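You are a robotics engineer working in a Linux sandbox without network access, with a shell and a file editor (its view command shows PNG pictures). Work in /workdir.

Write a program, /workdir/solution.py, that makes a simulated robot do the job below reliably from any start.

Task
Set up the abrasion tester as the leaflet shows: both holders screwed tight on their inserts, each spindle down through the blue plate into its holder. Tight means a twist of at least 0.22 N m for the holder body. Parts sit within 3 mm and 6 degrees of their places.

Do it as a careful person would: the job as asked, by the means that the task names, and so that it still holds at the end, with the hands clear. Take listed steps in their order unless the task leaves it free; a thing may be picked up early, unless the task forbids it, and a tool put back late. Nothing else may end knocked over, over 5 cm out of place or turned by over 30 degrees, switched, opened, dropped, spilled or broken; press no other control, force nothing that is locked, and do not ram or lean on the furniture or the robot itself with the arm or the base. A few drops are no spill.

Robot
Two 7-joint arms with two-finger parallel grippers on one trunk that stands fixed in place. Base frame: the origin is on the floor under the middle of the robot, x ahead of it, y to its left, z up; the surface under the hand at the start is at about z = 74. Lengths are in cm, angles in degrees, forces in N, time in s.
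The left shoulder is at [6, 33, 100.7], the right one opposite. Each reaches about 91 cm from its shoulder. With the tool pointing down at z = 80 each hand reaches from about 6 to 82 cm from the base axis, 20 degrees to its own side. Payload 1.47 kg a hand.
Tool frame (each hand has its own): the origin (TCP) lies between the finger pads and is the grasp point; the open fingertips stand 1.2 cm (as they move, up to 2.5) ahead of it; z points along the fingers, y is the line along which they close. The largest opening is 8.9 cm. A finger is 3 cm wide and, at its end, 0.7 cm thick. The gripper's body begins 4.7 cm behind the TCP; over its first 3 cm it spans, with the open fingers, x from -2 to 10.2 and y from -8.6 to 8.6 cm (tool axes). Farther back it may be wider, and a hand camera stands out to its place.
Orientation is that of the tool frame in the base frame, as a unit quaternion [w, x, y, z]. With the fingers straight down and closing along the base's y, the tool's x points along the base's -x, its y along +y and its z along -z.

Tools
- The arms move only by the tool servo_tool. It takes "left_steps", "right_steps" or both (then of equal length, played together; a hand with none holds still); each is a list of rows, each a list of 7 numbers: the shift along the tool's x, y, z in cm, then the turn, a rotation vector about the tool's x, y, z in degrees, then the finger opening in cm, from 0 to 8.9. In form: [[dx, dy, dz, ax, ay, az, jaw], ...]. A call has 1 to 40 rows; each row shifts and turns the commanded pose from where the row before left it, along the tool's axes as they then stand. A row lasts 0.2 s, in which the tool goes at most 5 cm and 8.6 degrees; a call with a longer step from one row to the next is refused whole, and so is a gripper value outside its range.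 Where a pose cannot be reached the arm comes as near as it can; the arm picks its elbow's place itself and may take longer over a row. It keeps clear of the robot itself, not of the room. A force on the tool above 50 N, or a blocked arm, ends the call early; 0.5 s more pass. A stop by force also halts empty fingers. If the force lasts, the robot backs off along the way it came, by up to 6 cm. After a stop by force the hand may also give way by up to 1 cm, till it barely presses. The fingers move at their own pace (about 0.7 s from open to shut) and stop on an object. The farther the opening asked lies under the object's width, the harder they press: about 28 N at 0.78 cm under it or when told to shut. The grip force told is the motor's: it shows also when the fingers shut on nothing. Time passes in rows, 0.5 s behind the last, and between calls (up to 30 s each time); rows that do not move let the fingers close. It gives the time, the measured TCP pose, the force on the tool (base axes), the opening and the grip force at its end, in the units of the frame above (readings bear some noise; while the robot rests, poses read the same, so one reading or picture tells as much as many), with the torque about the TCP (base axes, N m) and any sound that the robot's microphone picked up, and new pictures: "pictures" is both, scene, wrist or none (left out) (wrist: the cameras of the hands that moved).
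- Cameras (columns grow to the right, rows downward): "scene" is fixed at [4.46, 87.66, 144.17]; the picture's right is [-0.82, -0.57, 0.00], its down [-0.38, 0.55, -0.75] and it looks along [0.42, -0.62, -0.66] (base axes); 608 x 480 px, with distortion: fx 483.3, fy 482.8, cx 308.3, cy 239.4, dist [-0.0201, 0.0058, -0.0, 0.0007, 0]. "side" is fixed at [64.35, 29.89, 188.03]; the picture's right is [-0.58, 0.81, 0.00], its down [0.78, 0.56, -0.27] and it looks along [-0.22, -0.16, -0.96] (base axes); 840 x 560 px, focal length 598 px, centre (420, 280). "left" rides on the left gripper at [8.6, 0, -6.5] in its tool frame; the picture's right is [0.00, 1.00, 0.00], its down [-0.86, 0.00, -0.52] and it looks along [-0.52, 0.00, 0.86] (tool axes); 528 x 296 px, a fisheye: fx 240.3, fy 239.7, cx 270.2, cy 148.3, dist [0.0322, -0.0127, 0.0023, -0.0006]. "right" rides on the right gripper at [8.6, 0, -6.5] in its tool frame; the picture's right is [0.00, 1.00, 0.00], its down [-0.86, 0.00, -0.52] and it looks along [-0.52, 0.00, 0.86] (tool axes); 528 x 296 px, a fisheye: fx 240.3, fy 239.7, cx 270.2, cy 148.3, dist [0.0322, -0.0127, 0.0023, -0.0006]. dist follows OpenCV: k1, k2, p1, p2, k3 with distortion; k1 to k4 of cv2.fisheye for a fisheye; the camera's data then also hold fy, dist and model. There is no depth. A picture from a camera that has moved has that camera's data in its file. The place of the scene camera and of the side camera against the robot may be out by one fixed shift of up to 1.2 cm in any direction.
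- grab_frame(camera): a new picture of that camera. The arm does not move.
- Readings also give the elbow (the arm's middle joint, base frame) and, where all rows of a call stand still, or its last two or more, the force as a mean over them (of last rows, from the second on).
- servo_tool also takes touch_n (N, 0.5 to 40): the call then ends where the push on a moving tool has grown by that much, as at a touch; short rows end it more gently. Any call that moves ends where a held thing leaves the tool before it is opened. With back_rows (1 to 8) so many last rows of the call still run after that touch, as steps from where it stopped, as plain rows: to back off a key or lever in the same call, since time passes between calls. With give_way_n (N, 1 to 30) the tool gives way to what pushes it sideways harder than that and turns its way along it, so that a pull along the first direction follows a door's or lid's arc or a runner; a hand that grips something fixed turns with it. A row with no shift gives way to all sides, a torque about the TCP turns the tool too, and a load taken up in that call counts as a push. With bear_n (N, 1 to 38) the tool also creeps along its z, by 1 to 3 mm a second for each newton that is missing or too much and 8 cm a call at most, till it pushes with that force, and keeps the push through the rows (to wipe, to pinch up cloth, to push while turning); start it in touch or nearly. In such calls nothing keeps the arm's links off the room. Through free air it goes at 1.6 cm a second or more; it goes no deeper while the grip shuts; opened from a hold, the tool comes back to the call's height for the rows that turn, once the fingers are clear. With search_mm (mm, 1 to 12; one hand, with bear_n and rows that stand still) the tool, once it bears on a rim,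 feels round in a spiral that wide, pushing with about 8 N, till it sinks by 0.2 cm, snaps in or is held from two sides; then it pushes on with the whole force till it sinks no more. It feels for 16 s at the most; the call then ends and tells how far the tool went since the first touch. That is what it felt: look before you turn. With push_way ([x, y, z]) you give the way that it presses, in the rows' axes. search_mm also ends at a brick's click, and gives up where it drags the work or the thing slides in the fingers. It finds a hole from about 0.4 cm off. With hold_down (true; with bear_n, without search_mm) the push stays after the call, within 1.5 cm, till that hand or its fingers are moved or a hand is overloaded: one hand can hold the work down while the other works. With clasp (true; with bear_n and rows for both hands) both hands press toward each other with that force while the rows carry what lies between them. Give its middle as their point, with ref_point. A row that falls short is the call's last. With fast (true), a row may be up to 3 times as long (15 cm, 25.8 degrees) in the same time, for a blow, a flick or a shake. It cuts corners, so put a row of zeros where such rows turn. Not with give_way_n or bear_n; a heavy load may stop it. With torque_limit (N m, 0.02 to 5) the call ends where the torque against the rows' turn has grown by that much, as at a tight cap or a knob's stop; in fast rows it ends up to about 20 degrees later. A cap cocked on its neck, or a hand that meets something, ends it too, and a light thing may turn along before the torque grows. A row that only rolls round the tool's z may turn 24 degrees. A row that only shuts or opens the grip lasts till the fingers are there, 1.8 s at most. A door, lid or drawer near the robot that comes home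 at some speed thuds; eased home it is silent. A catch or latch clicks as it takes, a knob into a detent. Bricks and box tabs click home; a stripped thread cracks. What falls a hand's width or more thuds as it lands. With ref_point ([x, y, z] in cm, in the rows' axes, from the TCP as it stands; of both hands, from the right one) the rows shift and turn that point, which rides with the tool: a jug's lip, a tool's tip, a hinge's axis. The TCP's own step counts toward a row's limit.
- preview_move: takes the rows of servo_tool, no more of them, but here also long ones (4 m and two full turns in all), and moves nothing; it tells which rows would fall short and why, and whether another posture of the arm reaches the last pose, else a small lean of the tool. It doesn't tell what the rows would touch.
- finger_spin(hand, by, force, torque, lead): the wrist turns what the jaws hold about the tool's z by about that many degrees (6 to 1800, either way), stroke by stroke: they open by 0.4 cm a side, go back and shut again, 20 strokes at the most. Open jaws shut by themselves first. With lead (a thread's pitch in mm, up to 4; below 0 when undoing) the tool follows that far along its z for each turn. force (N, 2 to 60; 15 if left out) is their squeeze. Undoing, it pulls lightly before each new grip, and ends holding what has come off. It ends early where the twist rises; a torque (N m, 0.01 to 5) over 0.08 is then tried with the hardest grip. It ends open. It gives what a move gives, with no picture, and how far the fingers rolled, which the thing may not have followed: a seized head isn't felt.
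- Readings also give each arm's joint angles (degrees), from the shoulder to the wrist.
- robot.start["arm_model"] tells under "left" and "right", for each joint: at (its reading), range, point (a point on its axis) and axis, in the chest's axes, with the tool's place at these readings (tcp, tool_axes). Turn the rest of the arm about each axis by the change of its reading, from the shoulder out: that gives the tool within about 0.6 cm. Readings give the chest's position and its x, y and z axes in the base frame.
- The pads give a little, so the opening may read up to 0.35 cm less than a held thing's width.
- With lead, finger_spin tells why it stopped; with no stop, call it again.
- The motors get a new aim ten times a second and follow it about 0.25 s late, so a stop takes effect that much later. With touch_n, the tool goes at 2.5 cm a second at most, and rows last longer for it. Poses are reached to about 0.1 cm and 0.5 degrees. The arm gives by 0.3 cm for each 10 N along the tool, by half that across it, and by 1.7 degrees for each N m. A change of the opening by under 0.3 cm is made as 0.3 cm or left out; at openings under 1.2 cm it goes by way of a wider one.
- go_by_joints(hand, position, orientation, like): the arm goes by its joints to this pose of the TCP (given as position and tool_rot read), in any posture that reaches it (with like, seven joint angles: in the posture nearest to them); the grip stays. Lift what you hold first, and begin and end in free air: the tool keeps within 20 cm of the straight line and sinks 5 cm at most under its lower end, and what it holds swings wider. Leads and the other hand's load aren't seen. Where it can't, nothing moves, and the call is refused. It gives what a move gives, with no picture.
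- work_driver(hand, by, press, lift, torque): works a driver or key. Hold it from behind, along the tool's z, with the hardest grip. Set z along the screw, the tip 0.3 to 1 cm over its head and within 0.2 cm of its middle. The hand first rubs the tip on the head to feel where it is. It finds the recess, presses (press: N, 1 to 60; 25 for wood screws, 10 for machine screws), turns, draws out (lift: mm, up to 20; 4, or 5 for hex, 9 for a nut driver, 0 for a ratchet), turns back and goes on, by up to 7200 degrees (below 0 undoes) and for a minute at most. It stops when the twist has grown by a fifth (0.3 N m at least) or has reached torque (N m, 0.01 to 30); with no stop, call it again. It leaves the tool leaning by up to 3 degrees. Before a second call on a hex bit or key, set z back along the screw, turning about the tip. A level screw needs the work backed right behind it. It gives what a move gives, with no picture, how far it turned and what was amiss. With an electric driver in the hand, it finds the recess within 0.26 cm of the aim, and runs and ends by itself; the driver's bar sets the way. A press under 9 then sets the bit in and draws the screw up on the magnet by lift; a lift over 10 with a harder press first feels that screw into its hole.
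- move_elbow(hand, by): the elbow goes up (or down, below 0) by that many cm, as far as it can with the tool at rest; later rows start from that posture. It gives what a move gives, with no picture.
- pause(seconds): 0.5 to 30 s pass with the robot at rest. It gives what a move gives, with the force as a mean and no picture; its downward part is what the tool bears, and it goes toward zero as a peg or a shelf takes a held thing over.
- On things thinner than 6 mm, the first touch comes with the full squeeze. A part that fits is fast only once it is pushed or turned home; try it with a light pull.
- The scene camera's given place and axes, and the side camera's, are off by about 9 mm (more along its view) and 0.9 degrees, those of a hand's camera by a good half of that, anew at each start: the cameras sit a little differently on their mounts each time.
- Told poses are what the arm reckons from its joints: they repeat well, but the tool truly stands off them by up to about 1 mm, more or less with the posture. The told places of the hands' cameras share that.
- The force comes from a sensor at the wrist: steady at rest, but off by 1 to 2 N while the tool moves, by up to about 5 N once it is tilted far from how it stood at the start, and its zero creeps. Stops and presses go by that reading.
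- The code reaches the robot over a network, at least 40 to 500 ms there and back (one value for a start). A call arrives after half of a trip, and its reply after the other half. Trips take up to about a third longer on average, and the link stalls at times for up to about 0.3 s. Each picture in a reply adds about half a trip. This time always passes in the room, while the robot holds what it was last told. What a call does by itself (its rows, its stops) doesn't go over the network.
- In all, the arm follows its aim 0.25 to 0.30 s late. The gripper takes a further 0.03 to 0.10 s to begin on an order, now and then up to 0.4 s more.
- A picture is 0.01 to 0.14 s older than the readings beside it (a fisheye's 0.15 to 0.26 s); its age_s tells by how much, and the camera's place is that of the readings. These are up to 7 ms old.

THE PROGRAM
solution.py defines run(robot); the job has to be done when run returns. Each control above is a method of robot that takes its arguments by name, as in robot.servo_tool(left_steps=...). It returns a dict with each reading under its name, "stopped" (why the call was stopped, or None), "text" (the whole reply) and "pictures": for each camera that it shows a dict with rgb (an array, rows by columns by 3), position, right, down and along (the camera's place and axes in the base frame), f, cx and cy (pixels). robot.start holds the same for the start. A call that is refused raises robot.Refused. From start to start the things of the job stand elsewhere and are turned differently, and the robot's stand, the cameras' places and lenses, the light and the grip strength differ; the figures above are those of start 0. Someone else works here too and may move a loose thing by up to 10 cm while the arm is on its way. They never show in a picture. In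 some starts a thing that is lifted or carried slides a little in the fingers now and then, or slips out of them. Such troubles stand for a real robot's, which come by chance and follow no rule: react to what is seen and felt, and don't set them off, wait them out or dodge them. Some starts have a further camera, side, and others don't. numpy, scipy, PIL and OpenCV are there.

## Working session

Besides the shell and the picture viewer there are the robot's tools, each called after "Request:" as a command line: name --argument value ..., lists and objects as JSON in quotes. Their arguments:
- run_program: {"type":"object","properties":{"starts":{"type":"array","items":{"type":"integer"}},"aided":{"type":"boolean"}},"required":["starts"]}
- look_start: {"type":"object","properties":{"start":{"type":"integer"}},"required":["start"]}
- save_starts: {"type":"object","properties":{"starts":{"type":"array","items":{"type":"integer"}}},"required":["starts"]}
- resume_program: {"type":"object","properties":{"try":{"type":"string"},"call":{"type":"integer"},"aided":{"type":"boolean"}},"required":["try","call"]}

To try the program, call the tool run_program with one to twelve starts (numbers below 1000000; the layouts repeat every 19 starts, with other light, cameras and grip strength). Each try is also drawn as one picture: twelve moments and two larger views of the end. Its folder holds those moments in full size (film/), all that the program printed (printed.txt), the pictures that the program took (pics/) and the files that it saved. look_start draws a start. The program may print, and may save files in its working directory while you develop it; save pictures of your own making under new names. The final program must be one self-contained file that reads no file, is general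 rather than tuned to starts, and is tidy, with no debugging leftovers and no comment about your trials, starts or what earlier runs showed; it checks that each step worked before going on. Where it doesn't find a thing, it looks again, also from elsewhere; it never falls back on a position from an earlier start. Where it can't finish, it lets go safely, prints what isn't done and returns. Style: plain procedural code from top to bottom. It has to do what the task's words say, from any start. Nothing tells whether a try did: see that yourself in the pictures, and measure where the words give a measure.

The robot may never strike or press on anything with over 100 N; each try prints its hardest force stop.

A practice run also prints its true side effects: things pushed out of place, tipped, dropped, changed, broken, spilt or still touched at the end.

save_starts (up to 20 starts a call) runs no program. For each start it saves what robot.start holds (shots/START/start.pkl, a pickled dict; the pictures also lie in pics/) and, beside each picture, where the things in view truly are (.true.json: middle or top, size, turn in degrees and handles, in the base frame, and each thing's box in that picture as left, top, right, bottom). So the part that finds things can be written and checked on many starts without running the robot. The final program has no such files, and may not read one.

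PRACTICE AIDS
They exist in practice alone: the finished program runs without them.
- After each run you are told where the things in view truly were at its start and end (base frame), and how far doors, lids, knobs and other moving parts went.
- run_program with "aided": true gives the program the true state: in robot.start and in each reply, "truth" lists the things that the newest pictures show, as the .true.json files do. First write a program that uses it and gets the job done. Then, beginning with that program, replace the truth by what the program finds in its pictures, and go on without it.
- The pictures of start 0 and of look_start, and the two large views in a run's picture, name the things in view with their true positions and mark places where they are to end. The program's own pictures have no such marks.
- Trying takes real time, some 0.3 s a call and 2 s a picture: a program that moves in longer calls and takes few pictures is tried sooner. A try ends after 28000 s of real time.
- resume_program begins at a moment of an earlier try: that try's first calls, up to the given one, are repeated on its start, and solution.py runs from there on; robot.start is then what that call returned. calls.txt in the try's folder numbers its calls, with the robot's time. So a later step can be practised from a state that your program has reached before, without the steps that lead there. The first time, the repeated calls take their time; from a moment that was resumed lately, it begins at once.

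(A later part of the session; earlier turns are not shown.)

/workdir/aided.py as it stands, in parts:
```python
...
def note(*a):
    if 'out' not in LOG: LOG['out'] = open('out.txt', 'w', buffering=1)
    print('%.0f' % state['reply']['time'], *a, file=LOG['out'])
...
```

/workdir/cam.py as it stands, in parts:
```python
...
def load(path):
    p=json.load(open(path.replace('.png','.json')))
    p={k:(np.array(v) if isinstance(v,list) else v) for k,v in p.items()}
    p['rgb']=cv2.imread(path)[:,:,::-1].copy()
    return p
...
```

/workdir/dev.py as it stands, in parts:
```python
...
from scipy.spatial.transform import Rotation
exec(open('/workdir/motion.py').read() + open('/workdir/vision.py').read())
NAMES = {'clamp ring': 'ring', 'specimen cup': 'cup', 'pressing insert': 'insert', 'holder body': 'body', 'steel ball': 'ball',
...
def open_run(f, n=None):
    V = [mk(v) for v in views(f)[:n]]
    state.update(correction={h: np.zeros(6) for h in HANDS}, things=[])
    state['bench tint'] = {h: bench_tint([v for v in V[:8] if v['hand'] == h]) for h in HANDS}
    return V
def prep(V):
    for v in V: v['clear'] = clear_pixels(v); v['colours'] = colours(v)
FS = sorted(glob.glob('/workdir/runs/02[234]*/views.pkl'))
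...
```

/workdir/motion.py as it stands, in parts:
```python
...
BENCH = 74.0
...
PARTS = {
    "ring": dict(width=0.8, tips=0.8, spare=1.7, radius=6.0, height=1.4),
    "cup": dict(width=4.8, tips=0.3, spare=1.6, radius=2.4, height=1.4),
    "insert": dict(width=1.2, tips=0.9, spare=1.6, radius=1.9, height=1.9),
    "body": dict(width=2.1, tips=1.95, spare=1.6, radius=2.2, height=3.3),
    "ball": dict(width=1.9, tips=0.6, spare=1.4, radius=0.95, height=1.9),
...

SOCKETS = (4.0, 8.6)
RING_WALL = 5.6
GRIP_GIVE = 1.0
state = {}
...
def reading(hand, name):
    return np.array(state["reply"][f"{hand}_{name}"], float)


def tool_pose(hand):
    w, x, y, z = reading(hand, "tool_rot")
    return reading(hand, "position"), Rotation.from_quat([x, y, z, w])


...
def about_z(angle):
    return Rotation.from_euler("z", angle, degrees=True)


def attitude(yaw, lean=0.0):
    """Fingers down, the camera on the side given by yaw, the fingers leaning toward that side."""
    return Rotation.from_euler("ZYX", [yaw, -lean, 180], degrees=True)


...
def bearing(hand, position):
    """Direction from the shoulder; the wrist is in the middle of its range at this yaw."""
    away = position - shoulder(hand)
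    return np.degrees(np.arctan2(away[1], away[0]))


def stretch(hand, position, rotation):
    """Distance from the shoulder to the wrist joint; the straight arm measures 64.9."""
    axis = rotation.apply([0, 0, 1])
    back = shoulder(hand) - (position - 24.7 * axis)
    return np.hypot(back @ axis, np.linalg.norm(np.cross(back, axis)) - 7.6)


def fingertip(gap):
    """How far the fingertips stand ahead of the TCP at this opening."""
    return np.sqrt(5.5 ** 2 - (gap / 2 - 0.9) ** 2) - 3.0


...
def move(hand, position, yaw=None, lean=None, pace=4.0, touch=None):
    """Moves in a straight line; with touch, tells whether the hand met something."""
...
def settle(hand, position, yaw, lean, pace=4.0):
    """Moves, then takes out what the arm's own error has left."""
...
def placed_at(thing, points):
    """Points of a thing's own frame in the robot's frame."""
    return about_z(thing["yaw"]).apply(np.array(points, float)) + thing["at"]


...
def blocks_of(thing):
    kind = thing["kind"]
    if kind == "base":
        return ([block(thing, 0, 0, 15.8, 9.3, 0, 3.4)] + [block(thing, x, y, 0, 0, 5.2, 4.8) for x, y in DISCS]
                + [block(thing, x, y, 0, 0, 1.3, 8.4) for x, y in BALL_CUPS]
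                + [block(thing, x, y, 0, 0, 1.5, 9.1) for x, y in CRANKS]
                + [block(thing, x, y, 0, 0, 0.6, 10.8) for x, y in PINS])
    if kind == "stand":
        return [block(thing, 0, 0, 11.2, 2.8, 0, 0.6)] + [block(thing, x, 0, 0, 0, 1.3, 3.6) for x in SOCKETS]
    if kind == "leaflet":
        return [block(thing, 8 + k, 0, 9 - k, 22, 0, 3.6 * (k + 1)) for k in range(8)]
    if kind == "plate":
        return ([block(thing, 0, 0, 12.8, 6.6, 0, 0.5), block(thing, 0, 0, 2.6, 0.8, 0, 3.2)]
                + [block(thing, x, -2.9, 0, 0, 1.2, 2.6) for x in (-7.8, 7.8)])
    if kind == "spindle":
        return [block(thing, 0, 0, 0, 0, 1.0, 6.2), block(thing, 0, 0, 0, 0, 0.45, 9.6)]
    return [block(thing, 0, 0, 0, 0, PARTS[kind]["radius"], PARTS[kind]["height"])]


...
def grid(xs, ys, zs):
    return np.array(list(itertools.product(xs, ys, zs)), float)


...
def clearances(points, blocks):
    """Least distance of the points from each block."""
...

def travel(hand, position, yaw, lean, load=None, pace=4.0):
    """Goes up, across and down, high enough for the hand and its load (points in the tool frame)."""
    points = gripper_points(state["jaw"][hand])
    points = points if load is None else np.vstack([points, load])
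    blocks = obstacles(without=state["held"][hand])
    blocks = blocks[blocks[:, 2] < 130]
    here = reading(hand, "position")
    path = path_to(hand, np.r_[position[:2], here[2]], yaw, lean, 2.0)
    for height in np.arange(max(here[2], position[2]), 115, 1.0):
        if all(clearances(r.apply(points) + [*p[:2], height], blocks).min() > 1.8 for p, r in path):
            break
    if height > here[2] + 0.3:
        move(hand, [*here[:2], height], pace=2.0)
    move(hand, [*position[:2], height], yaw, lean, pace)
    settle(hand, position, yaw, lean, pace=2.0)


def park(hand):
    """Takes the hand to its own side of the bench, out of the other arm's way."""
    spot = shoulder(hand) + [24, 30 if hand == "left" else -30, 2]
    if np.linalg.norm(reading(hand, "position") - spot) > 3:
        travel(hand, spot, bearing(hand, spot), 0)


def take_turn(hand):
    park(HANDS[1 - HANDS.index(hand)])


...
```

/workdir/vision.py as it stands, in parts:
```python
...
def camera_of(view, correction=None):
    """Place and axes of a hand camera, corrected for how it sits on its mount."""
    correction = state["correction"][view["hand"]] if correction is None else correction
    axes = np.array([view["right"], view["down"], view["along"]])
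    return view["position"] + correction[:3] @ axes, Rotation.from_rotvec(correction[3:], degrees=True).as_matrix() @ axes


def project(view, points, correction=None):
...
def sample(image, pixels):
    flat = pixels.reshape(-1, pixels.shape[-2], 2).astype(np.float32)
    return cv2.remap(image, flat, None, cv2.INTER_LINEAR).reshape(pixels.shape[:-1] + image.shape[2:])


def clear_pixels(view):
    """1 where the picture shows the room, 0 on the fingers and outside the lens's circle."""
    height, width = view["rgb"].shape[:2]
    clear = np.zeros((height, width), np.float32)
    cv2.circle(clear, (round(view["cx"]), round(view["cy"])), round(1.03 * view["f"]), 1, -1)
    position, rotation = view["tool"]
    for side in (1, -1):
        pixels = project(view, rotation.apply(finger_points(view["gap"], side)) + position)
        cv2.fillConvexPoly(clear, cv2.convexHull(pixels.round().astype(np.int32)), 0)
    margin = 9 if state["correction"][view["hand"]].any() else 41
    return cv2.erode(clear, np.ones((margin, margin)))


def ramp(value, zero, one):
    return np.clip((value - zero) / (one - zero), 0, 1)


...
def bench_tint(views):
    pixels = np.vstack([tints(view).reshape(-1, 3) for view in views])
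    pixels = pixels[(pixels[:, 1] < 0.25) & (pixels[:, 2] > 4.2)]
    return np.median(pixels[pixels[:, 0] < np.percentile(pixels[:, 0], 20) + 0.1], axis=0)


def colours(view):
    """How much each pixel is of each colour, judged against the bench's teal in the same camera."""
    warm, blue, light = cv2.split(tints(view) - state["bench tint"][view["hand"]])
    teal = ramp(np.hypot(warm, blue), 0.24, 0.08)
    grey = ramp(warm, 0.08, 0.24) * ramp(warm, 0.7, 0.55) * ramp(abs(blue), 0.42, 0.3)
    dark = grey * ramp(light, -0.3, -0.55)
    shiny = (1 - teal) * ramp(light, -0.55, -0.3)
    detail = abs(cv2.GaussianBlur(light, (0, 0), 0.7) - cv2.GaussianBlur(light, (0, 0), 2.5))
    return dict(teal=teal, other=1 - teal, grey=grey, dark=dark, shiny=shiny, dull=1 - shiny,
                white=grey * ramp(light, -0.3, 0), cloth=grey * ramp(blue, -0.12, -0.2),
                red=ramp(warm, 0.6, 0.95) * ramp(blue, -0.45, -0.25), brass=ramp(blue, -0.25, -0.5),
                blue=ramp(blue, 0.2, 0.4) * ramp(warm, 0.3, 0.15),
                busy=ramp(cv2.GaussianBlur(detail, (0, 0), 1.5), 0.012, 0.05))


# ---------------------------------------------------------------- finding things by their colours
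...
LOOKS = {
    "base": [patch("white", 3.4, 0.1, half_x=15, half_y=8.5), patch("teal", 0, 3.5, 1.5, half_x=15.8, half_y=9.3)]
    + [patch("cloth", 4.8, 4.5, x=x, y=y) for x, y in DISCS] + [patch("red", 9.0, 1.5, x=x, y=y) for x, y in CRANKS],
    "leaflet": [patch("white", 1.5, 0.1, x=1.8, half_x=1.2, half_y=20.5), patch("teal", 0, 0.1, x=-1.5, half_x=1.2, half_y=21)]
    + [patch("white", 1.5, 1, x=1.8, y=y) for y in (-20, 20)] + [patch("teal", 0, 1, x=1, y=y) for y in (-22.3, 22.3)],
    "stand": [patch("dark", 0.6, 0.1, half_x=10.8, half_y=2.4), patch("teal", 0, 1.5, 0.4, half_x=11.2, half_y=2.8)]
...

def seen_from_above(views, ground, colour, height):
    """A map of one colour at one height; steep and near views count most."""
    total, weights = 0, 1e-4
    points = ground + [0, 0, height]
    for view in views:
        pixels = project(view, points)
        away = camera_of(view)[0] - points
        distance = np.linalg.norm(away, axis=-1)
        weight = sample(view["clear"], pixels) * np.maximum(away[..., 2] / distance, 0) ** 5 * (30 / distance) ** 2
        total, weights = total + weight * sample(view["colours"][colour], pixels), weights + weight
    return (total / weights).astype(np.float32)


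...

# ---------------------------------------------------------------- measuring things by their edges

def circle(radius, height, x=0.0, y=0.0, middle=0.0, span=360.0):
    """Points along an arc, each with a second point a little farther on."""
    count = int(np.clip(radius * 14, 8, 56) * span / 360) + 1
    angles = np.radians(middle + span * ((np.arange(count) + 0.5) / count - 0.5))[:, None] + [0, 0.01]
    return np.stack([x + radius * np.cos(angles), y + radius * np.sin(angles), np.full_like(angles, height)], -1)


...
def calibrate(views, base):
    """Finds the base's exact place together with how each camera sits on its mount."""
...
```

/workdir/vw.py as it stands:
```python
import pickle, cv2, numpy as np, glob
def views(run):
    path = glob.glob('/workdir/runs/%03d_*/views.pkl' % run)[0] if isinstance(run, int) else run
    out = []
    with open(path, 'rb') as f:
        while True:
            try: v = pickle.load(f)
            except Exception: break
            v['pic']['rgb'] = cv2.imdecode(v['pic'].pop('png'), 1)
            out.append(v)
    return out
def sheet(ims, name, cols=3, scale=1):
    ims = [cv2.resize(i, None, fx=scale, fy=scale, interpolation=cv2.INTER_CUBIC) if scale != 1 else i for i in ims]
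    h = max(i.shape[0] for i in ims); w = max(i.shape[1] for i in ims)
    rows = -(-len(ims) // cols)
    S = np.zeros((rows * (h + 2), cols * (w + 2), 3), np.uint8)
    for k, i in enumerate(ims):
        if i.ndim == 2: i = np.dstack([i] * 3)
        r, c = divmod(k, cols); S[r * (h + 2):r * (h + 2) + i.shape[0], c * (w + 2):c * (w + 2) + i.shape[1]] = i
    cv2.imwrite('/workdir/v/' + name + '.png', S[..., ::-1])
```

View /workdir/v/a.png

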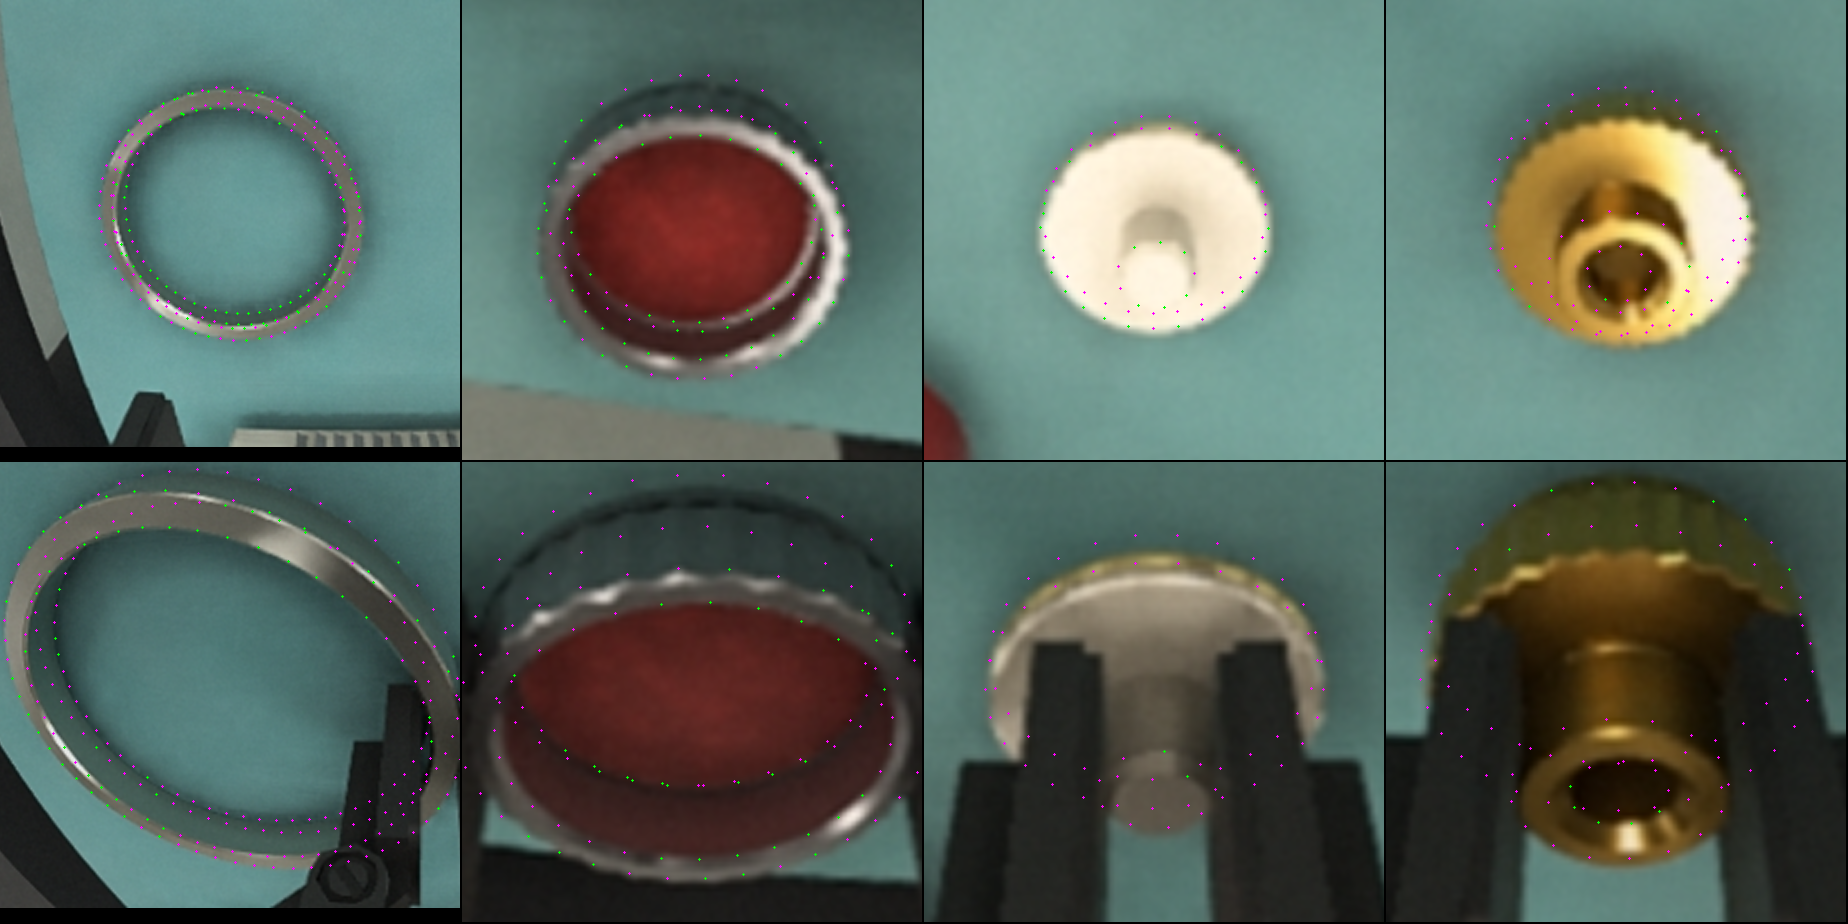

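```bash
cd /workdir && cat > t9.py <<'EOF'
from dev import *
C=pickle.load(open('cal.pkl','rb'))
f=FS[0]; V=open_run(f); base,state['correction']=C[f]; prep(V)
ims=[]
for i in (1,7):
    v=V[i]; print(v['gap'])
    im=np.clip(255*(v['rgb']/255.)**.55,0,255).astype(np.uint8)
    im=cv2.resize(im[175:,80:470],None,fx=4.5,fy=4.5,interpolation=cv2.INTER_CUBIC)
    p,r=v['tool']; g=v['gap']
    for s in (1,-1):
        for P in grid([1.5,-1.5],[s*g/2,s*(g/2+.7)],[fingertip(g),fingertip(g)-2]):
            u=(project(v,r.apply(P)+p)-[80,175]+.5)*4.5-.5
            cv2.circle(im,tuple(u.round().astype(int)),3,(255,0,0),-1)
    ims.append(im)
sheet(ims,'a',cols=1)
EOF
python t9.py
```

```text
8.88
8.88
```

View /workdir/v/a.png

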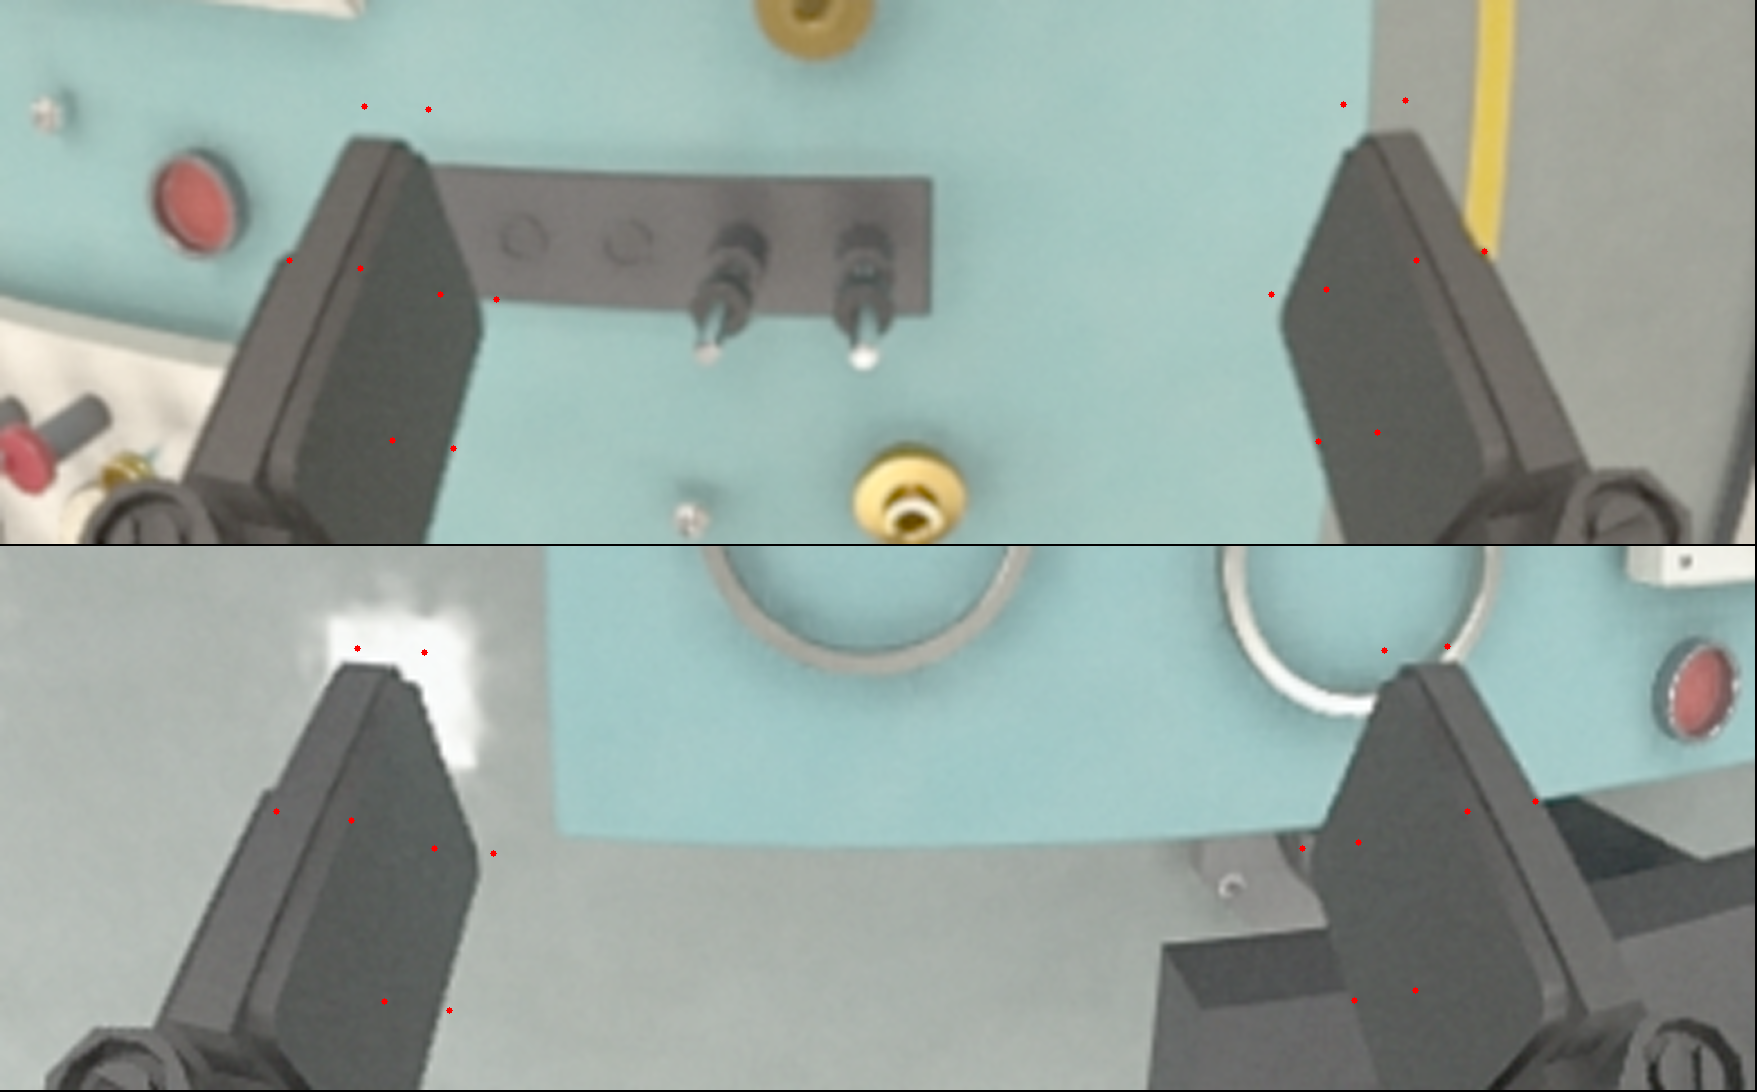

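```bash
cd /workdir && python - <<'EOF'
s=open('vision.py').read()
s=s.replace('''    return dict(teal=teal, other=1 - teal,''','''    maps = dict(teal=teal, other=1 - teal,''').replace('''0.012, 0.05))
''','''0.012, 0.05))
    return {name: (255 * share).astype(np.uint8) for name, share in maps.items()}
''')
a=s.index('def seen_from_above'); b=s.index('# ---------------------------------------------------------------- measuring')
s=s[:a]+'''def seen_from_above(views, ground, height, names):
    """Maps of these colours at one height; steep and near views count most."""
    totals, weights = dict.fromkeys(names, 0), 1e-4
    points = ground + [0, 0, height]
    for view in views:
        pixels = project(view, points)
        away = camera_of(view)[0] - points
        distance = np.sqrt(np.einsum("...i,...i", away, away))
        weight = sample(view["clear"], pixels) * np.maximum(away[..., 2] / distance, 0) ** 5 * (30 / distance) ** 2
        totals = {name: total + weight * sample(view["colours"][name], pixels) for name, total in totals.items()}
        weights = weights + weight
    return {name: (total / weights / 255).astype(np.float32) for name, total in totals.items()}


def match(views, looks, centre, half_size, step, yaws=(0,)):
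    """How well each place around the centre has these looks, and at which yaw."""
    margin = max(outer + np.hypot(abs(x) + hx, abs(y) + hy) for _, _, outer, _, x, y, hx, hy in looks)
    border, *halves = [round(half / step) for half in (margin, *np.add(half_size, margin))]
    ground = grid(*[step * np.arange(-n, n + 1) for n in halves], [0]).reshape(2 * halves[0] + 1, -1, 3) + centre
    window = grid(*[step * np.arange(-border, border + 1)] * 2, [0])
    maps = {height: seen_from_above(views, ground, height, {look[0] for look in looks if look[1] == height})
            for height in {look[1] for look in looks}}
    scores = np.ones((len(yaws), *ground.shape[:2]), np.float32)
    for score, yaw in zip(scores, yaws):
        own = about_z(-yaw).apply(window)[:, :2]
        for colour, height, outer, inner, x, y, half_x, half_y in looks:
            distance = np.linalg.norm(np.maximum(abs(own - [x, y]) - [half_x, half_y], 0), axis=1)
            kernel = ramp(distance - outer, step / 2, -step / 2) * (ramp(distance - inner, -step / 2, step / 2) if inner else 1)
            kernel = (kernel / kernel.sum()).reshape(2 * border + 1, -1)
            score *= np.maximum(cv2.filter2D(maps[height][colour], -1, kernel), 0.01) ** (1 / len(looks))
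    inside = (slice(border, -border),) * 2
    return ground[inside].reshape(-1, 3), scores.max(0)[inside].ravel(), np.array(yaws, float)[scores.argmax(0)[inside]].ravel()


def find_on_bench(views, kind, count, known, centre=(60, 17), half_size=(44, 68)):
    """The best places for that kind of thing that lie clear of the things already known."""
    step, yaws = (0.6, np.arange(0, 360, 3)) if kind in ("base", "leaflet", "stand", "plate") else (0.25, [0])
    places, scores, yaws = match(views, LOOKS[kind], [*centre, BENCH], half_size, step, yaws)
    taken = [b for thing in known for b in blocks_of(thing)[thing["kind"] == "stand":]]
    found = []
    while len(found) < count and scores.max() > 0.55:
        best = scores.argmax()
        thing = dict(kind=kind, at=places[best].copy(), yaw=yaws[best], score=scores[best])
        scores[np.linalg.norm(places - places[best], axis=1) < 1.6 * PARTS.get(kind, PARTS["ring"])["radius"]] = 0
        if not taken or clearances(places[best][None], np.array(taken)).min() > 0.6:
            found.append(thing)
    for thing, stand in itertools.product(found, [t for t in known if t["kind"] == "stand"]):
        if clearances(thing["at"][None], np.array(blocks_of(stand))).min() <= 0:
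            thing["at"][2] += STAND_TOP
    return found


'''+s[b:]
open('vision.py','w').write(s)
m=open('motion.py').read().replace('''SOCKETS = (4.0, 8.6)''','''SOCKETS = (4.0, 8.6)
STAND_TOP = 0.6''').replace("11.2, 2.8, 0, 0.6)]","11.2, 2.8, 0, STAND_TOP)]"); open('motion.py','w').write(m)
EOF
cat > t6.py <<'EOF'
from dev import *
import sys
C=pickle.load(open('cal.pkl','rb'))
for f in FS:
    V=open_run(f,22); base,state['correction']=C[f]; V=V[:int(sys.argv[1])]; prep(V); t0=time.time()
    K=[base]; o=[]
    for kind,n in (('leaflet',1),('plate',1),('stand',1),('ring',2),('weight',2),('cup',2),('body',2),('insert',2),('ball',3)):
        P=find_on_bench(V,kind,n+1,K); K+=P[:n]
        T=[t for t in V[0]['truth'] if t['kind']==kind]
        err=max([min(np.linalg.norm((p['at']-t['at'])) for p in P[:n]) for t in T] or [0])
        o.append('%s %.2f/%.2f e%.1f'%(kind[:4],P[n-1]['score'],P[n]['score'] if len(P)>n else 0,err))
        if kind=='stand':
            S=[dict(kind='spindle',at=a,yaw=0) for a in placed_at(P[0],[[x,0,.6] for x in SOCKETS])]; K+=S
            o.append(str(np.abs(np.array([s['at'] for s in S])-[t['at'] for t in V[0]['truth'] if t['kind']=='spindle']).max().round(1)))
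    print(f[23:25],'%.0f'%(time.time()-t0),'|'.join(o),flush=True)
EOF
python t6.py 8
```

```text
8/ 15 leaf 0.86/0.76 e0.0|plat 0.87/0.00 e0.2|stan 0.93/0.79 e0.0|0.3|ring 0.96/0.63 e0.3|weig 0.95/0.00 e0.2|cup 0.90/0.00 e0.4|body 0.94/0.00 e0.1|inse 0.99/0.55 e0.2|ball 0.91/0.78 e0.3
19 14 leaf 0.88/0.75 e0.0|plat 0.84/0.00 e0.2|stan 0.98/0.78 e0.0|0.1|ring 0.97/0.64 e0.1|weig 0.93/0.57 e0.2|cup 0.88/0.00 e0.1|body 0.96/0.00 e0.3|inse 0.97/0.58 e0.2|ball 0.95/0.81 e0.2
20 14 leaf 0.91/0.78 e0.0|plat 0.82/0.00 e0.3|stan 0.95/0.77 e0.0|0.3|ring 0.95/0.64 e0.1|weig 0.95/0.58 e0.1|cup 0.82/0.00 e0.1|body 0.95/0.00 e0.1|inse 0.95/0.61 e0.1|ball 0.94/0.64 e0.1
21 14 leaf 0.87/0.78 e0.0|plat 0.85/0.00 e0.1|stan 0.89/0.77 e0.0|0.4|ring 0.97/0.64 e0.1|weig 0.94/0.00 e0.1|cup 0.89/0.00 e0.2|body 0.95/0.00 e0.2|inse 0.98/0.56 e0.2|ball 0.92/0.68 e0.3
22 14 leaf 0.90/0.74 e0.0|plat 0.82/0.00 e0.2|stan 0.97/0.74 e0.0|0.3|ring 0.96/0.64 e0.2|weig 0.97/0.60 e0.3|cup 0.86/0.00 e0.1|body 0.82/0.00 e0.2|inse 0.98/0.62 e0.1|ball 0.94/0.70 e0.2
23 15 leaf 0.87/0.77 e0.0|plat 0.82/0.00 e0.3|stan 0.97/0.79 e0.0|0.3|ring 0.97/0.64 e0.1|weig 0.93/0.58 e0.2|cup 0.86/0.00 e0.1|body 0.84/0.00 e0.2|inse 0.98/0.62 e0.1|ball 0.94/0.68 e0.2
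24 14 leaf 0.89/0.77 e0.0|plat 0.84/0.00 e0.3|stan 0.95/0.76 e0.0|0.1|ring 0.97/0.64 e0.1|weig 0.93/0.62 e0.3|cup 0.87/0.00 e0.2|body 0.94/0.00 e0.3|inse 0.99/0.57 e0.1|ball 0.92/0.76 e0.2
25 14 leaf 0.87/0.75 e0.0|plat 0.85/0.00 e0.3|stan 0.91/0.77 e0.0|0.5|ring 0.92/0.65 e0.2|weig 0.93/0.56 e0.4|cup 0.86/0.00 e0.2|body 0.82/0.00 e0.1|inse 0.88/0.63 e0.3|ball 0.83/0.76 e0.2
26 15 leaf 0.86/0.70 e0.0|plat 0.84/0.00 e0.2|stan 0.94/0.78 e0.0|0.3|ring 0.97/0.64 e0.2|weig 0.95/0.59 e0.2|cup 0.87/0.00 e0.2|body 0.94/0.00 e0.2|inse 0.99/0.56 e0.3|ball 0.95/0.68 e0.1
28 15 leaf 0.89/0.77 e0.0|plat 0.87/0.00 e0.2|stan 0.91/0.74 e0.0|0.6|ring 0.92/0.65 e0.1|weig 0.96/0.57 e0.1|cup 0.85/0.00 e0.2|body 0.94/0.00 e0.1|inse 0.98/0.62 e0.2|ball 0.95/0.75 e0.3
29 14 leaf 0.89/0.70 e0.0|plat 0.81/0.00 e0.1|stan 0.97/0.78 e0.0|0.0|ring 0.97/0.63 e0.1|weig 0.93/0.60 e0.0|cup 0.80/0.00 e0.3|body 0.95/0.00 e0.1|inse 0.98/0.58 e0.1|ball 0.85/0.74 e0.4
30 14 leaf 0.89/0.73 e0.0|plat 0.81/0.00 e0.3|stan 0.89/0.78 e0.0|0.3|ring 0.92/0.64 e0.2|weig 0.93/0.59 e0.2|cup 0.91/0.00 e0.2|body 0.95/0.00 e0.2|inse 0.99/0.63 e0.2|ball 0.92/0.76 e0.2
31 14 leaf 0.89/0.75 e0.0|plat 0.85/0.00 e0.2|stan 0.97/0.78 e0.0|0.3|ring 0.94/0.64 e0.2|weig 0.93/0.57 e0.2|cup 0.79/0.00 e0.3|body 0.92/0.00 e0.1|inse 0.98/0.63 e0.3|ball 0.92/0.63 e0.4
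32 14 leaf 0.89/0.77 e0.0|plat 0.80/0.00 e0.5|stan 0.89/0.76 e0.0|0.2|ring 0.97/0.64 e0.2|weig 0.95/0.59 e0.1|cup 0.85/0.00 e0.3|body 0.89/0.00 e0.1|inse 0.99/0.62 e0.2|ball 0.88/0.75 e0.3
33 14 leaf 0.85/0.75 e0.0|plat 0.79/0.00 e0.3|stan 0.95/0.76 e0.0|0.3|ring 0.97/0.63 e0.1|weig 0.93/0.59 e0.3|cup 0.86/0.00 e0.2|body 0.95/0.00 e0.1|inse 0.99/0.57 e0.2|ball 0.92/0.70 e0.2
34 14 leaf 0.87/0.76 e0.0|plat 0.87/0.00 e0.1|stan 0.92/0.80 e0.0|0.1|ring 0.96/0.63 e0.0|weig 0.96/0.60 e0.3|cup 0.87/0.00 e0.2|body 0.94/0.00 e0.0|inse 0.97/0.63 e0.2|ball 0.93/0.72 e0.2
35 15 leaf 0.85/0.73 e0.0|plat 0.82/0.00 e0.1|stan 0.97/0.77 e0.0|0.1|ring 0.97/0.63 e0.0|weig 0.95/0.61 e0.1|cup 0.83/0.00 e0.1|body 0.96/0.00 e0.1|inse 0.98/0.59 e0.1|ball 0.89/0.71 e0.2
36 15 leaf 0.85/0.75 e0.0|plat 0.83/0.00 e0.2|stan 0.95/0.75 e0.0|0.4|ring 0.96/0.64 e0.1|weig 0.94/0.58 e0.1|cup 0.84/0.00 e0.1|body 0.94/0.00 e0.3|inse 0.98/0.56 e0.2|ball 0.87/0.71 e0.2
37 13 leaf 0.87/0.79 e0.0|plat 0.81/0.00 e0.3|stan 0.93/0.76 e0.0|0.6|ring 0.97/0.64 e0.3|weig 0.95/0.57 e0.3|cup 0.85/0.00 e0.1|body 0.84/0.00 e0.1|inse 0.98/0.61 e0.3|ball 0.87/0.66 e0.2
```

```bash
cd /workdir && python - <<'EOF'
s=open('vision.py').read()
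s=s.replace('''def find_on_bench(views, kind, count, known, centre=(60, 17), half_size=(44, 68)):''','''def find_on_bench(views, kind, count, known, least=0.7, centre=(60, 17), half_size=(44, 68)):''').replace("scores.max() > 0.55","scores.max() > least")
s=s.replace('''def clear_pixels(view):''','''def look(hand):
    view = {key: np.array(value) if isinstance(value, list) else value
            for key, value in state["robot"].grab_frame(camera=hand)["pictures"][hand].items()}
    view.update(hand=hand, tool=tool_pose(hand), gap=float(reading(hand, "finger_gap")))
    view["clear"] = clear_pixels(view)
    if hand in state["bench tint"]:
        view["colours"] = colours(view)
    return view


def clear_pixels(view):''')
open('vision.py','w').write(s)
open('survey.py','w').write('''

# ---------------------------------------------------------------- surveying the bench

def camera_over(hand, point, yaw, lean, distance):
    """The TCP's place when the camera looks at the point from that far."""
    picture = state["robot"].start["pictures"][hand]
    w, x, y, z = state["robot"].start[hand + "_tool_rot"]
    into_tool = Rotation.from_quat([x, y, z, w]).inv()
    seen = np.array(picture["position"]) + distance * np.array(picture["along"]) - state["robot"].start[hand + "_position"]
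    return point - attitude(yaw, lean).apply(into_tool.apply(seen))


def sweep(shift=0.0):
    """Pictures of the whole bench from straight above."""
    views = []
    for hand, spots in (("right", [(40, -28), (72, -28), (70, 2), (40, 2)]), ("left", [(40, 28), (72, 28), (70, 60), (40, 60)])):
        take_turn(hand)
        state["jaw"][hand] = 8.9
        for x, y in spots:
            travel(hand, camera_over(hand, [x - shift, y + shift, BENCH], 0, 31, 40), 0, 31, exact=False)
            views.append(look(hand))
        if hand not in state["bench tint"]:
            state["bench tint"][hand] = bench_tint(views[-4:])
    for view in views:
        view["colours"] = colours(view)
    return views


def views_of_base(hand, base):
    take_turn(hand)
    middle = placed_at(base, [0, 0, 6])
    views = []
    for turn, lean, distance in ((0, 31, 24), (0, 0, 24), (75, 10, 24), (140, 0, 30), (140, -12, 25), (-75, 10, 24), (-140, 0, 24)):
        yaw = bearing(hand, middle) + turn
        position = camera_over(hand, middle, yaw, lean, distance)
        position[2] = max(position[2], BENCH + 16)
        while stretch(hand, position, attitude(yaw, lean)) > 61:
            position -= about_z(bearing(hand, position)).apply([1, 0, 0])
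        travel(hand, position, yaw, lean, exact=False)
        views.append(look(hand))
    return views


def take_stock(views):
    """Lists all that stands on the bench; returns the kinds of which something is missing."""
    known = [t for t in state["things"] if t["kind"] == "base" or t.get("set") or t in state["held"].values()]
    missing = []
    for kind, count in COUNTS.items():
        count -= sum(t["kind"] == kind for t in known)
        if kind == "spindle":
            found = [dict(kind=kind, at=placed_at(stand, [x, 0, STAND_TOP]), yaw=0.0) for stand in known
                     if stand["kind"] == "stand" for x in SOCKETS if x not in state["emptied"]]
        else:
            found = find_on_bench(views, kind, count, known) if count else []
        known += found
        missing += [kind] * (count - len(found))
    state["things"] = known
    return missing


def survey():
    views = sweep()
    base = state["base"] = find_on_bench(views, "base", 1, [], 0.45)[0]
    state["things"] = [base]
    for kind in ("leaflet", "stand"):
        state["things"] += find_on_bench(views, kind, 1, state["things"])
    share = calibrate(views + views_of_base("left", base) + views_of_base("right", base), base)
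    for view in views:
        view["clear"] = clear_pixels(view)
    note("calibrated", share, state["correction"], base)
    note("missing", take_stock(views))
''')
m=open('motion.py').read()
m=m.replace('''SOCKETS = (4.0, 8.6)''','''COUNTS = dict(leaflet=1, stand=1, spindle=2, plate=1, ring=2, weight=2, cup=2, body=2, insert=2, ball=3)
SOCKETS = (4.0, 8.6)''')
m=m.replace("def travel(hand, position, yaw, lean, load=None, pace=4.0):","def travel(hand, position, yaw, lean, load=None, pace=4.0, exact=True):")
m=m.replace('''    move(hand, [*position[:2], height], yaw, lean, pace)
    settle(hand, position, yaw, lean, pace=2.0)
''','''    move(hand, [*position[:2], height], yaw, lean, pace)
    if exact:
        settle(hand, position, yaw, lean, pace=2.0)
    elif height > position[2] + 0.3:
        move(hand, position, yaw, lean, pace=2.0)
''')
m=m.replace("travel(hand, spot, bearing(hand, spot), 0)","travel(hand, spot, bearing(hand, spot), 0, exact=False)")
m=m.replace("    blocks = blocks[blocks[:, 2] < 130]\n","    blocks = blocks[:-2]\n")
m=m.replace("if all(clearances(r.apply(points) + [*p[:2], height], blocks).min() > 1.8 for p, r in path)","if all(clearances(r.apply(points) + [*p[:2], height], blocks).min(initial=9) > 1.8 for p, r in path)")
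open('motion.py','w').write(m)
EOF
python - <<'EOF'
import pickle,numpy as np
for s in range(19):
    st=pickle.load(open(f'/workdir/shots/{s}/start.pkl','rb')); print(s,st['left_position'],st['left_tool_rot'],st['right_position'],st['right_tool_rot'])
EOF
```

```text
0 [36.2, 14.95, 109.57] [0.0, 0.0, 1.0, 0.0] [43.45, -15.94, 102.13] [0.0, 0.0, 1.0, 0.0]
1 [41.23, 21.01, 105.54] [-0.001, 0.0, 1.0, 0.0] [36.14, -15.19, 109.79] [0.001, 0.0, 1.0, 0.0]
2 [41.48, 44.08, 109.26] [0.0, 0.0, 1.0, 0.0] [38.92, -3.89, 105.73] [0.0, 0.0, 1.0, 0.0]
3 [37.17, 12.39, 107.42] [0.0, 0.0, 1.0, 0.0] [39.2, -24.61, 108.79] [0.0, 0.0, 1.0, 0.0]
4 [35.82, 15.72, 109.02] [0.0, 0.001, 1.0, 0.0] [37.08, -12.56, 107.99] [0.0, 0.0, 1.0, 0.0]
5 [43.8, 15.05, 103.47] [0.0, 0.0, 1.0, 0.0] [40.02, -23.2, 109.03] [0.0, 0.0, 1.0, 0.0]
6 [40.14, 23.06, 103.43] [0.0, 0.0, 1.0, 0.0] [42.99, -17.2, 102.98] [0.0, 0.0, 1.0, 0.0]
7 [46.14, 3.46, 97.45] [0.0, 0.0, 1.0, 0.0] [39.08, -24.77, 107.87] [0.0, 0.0, 1.0, 0.0]
8 [44.57, 12.38, 105.9] [0.0, 0.001, 1.0, 0.0] [41.22, -20.95, 107.62] [-0.001, 0.001, 1.0, -0.001]
9 [34.79, 18.01, 109.96] [0.0, 0.0, 1.0, 0.0] [44.84, -11.45, 105.08] [0.0, 0.0, 1.0, 0.0]
10 [42.02, 19.36, 107.18] [0.001, 0.001, 1.0, 0.0] [44.53, -67.35, 104.39] [0.0, 0.0, 1.0, 0.0]
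11 [37.99, 26.42, 108.49] [0.003, 0.0, 1.0, -0.001] [47.59, -12.0, 104.83] [0.0, 0.0, 1.0, 0.0]
12 [42.11, 19.13, 103.08] [-0.001, 0.001, 1.0, 0.001] [45.02, -10.66, 103.35] [-0.001, 0.0, 1.0, 0.0]
13 [42.85, 33.13, 106.58] [0.001, 0.001, 1.0, -0.001] [38.39, -7.61, 108.17] [0.0, 0.0, 1.0, 0.0]
14 [38.4, 7.96, 107.23] [0.0, 0.0, 1.0, 0.0] [43.41, -26.63, 109.36] [0.0, 0.0, 1.0, 0.0]
15 [38.7, 25.43, 105.0] [0.001, -0.001, 1.0, 0.001] [45.08, -10.43, 99.97] [0.0, 0.0, 1.0, 0.0]
16 [43.28, 16.39, 105.95] [0.0, 0.0, 1.0, 0.0] [48.61, -22.68, 99.98] [0.0, 0.0, 1.0, 0.0]
17 [45.57, 8.1, 102.93] [0.0, 0.0, 1.0, 0.0] [42.19, -32.69, 101.36] [0.0, 0.0, 1.0, 0.0]
18 [40.23, 22.84, 109.37] [0.001, 0.0, 1.0, 0.0] [48.35, -10.48, 99.92] [0.001, -0.001, 1.0, 0.0]
```

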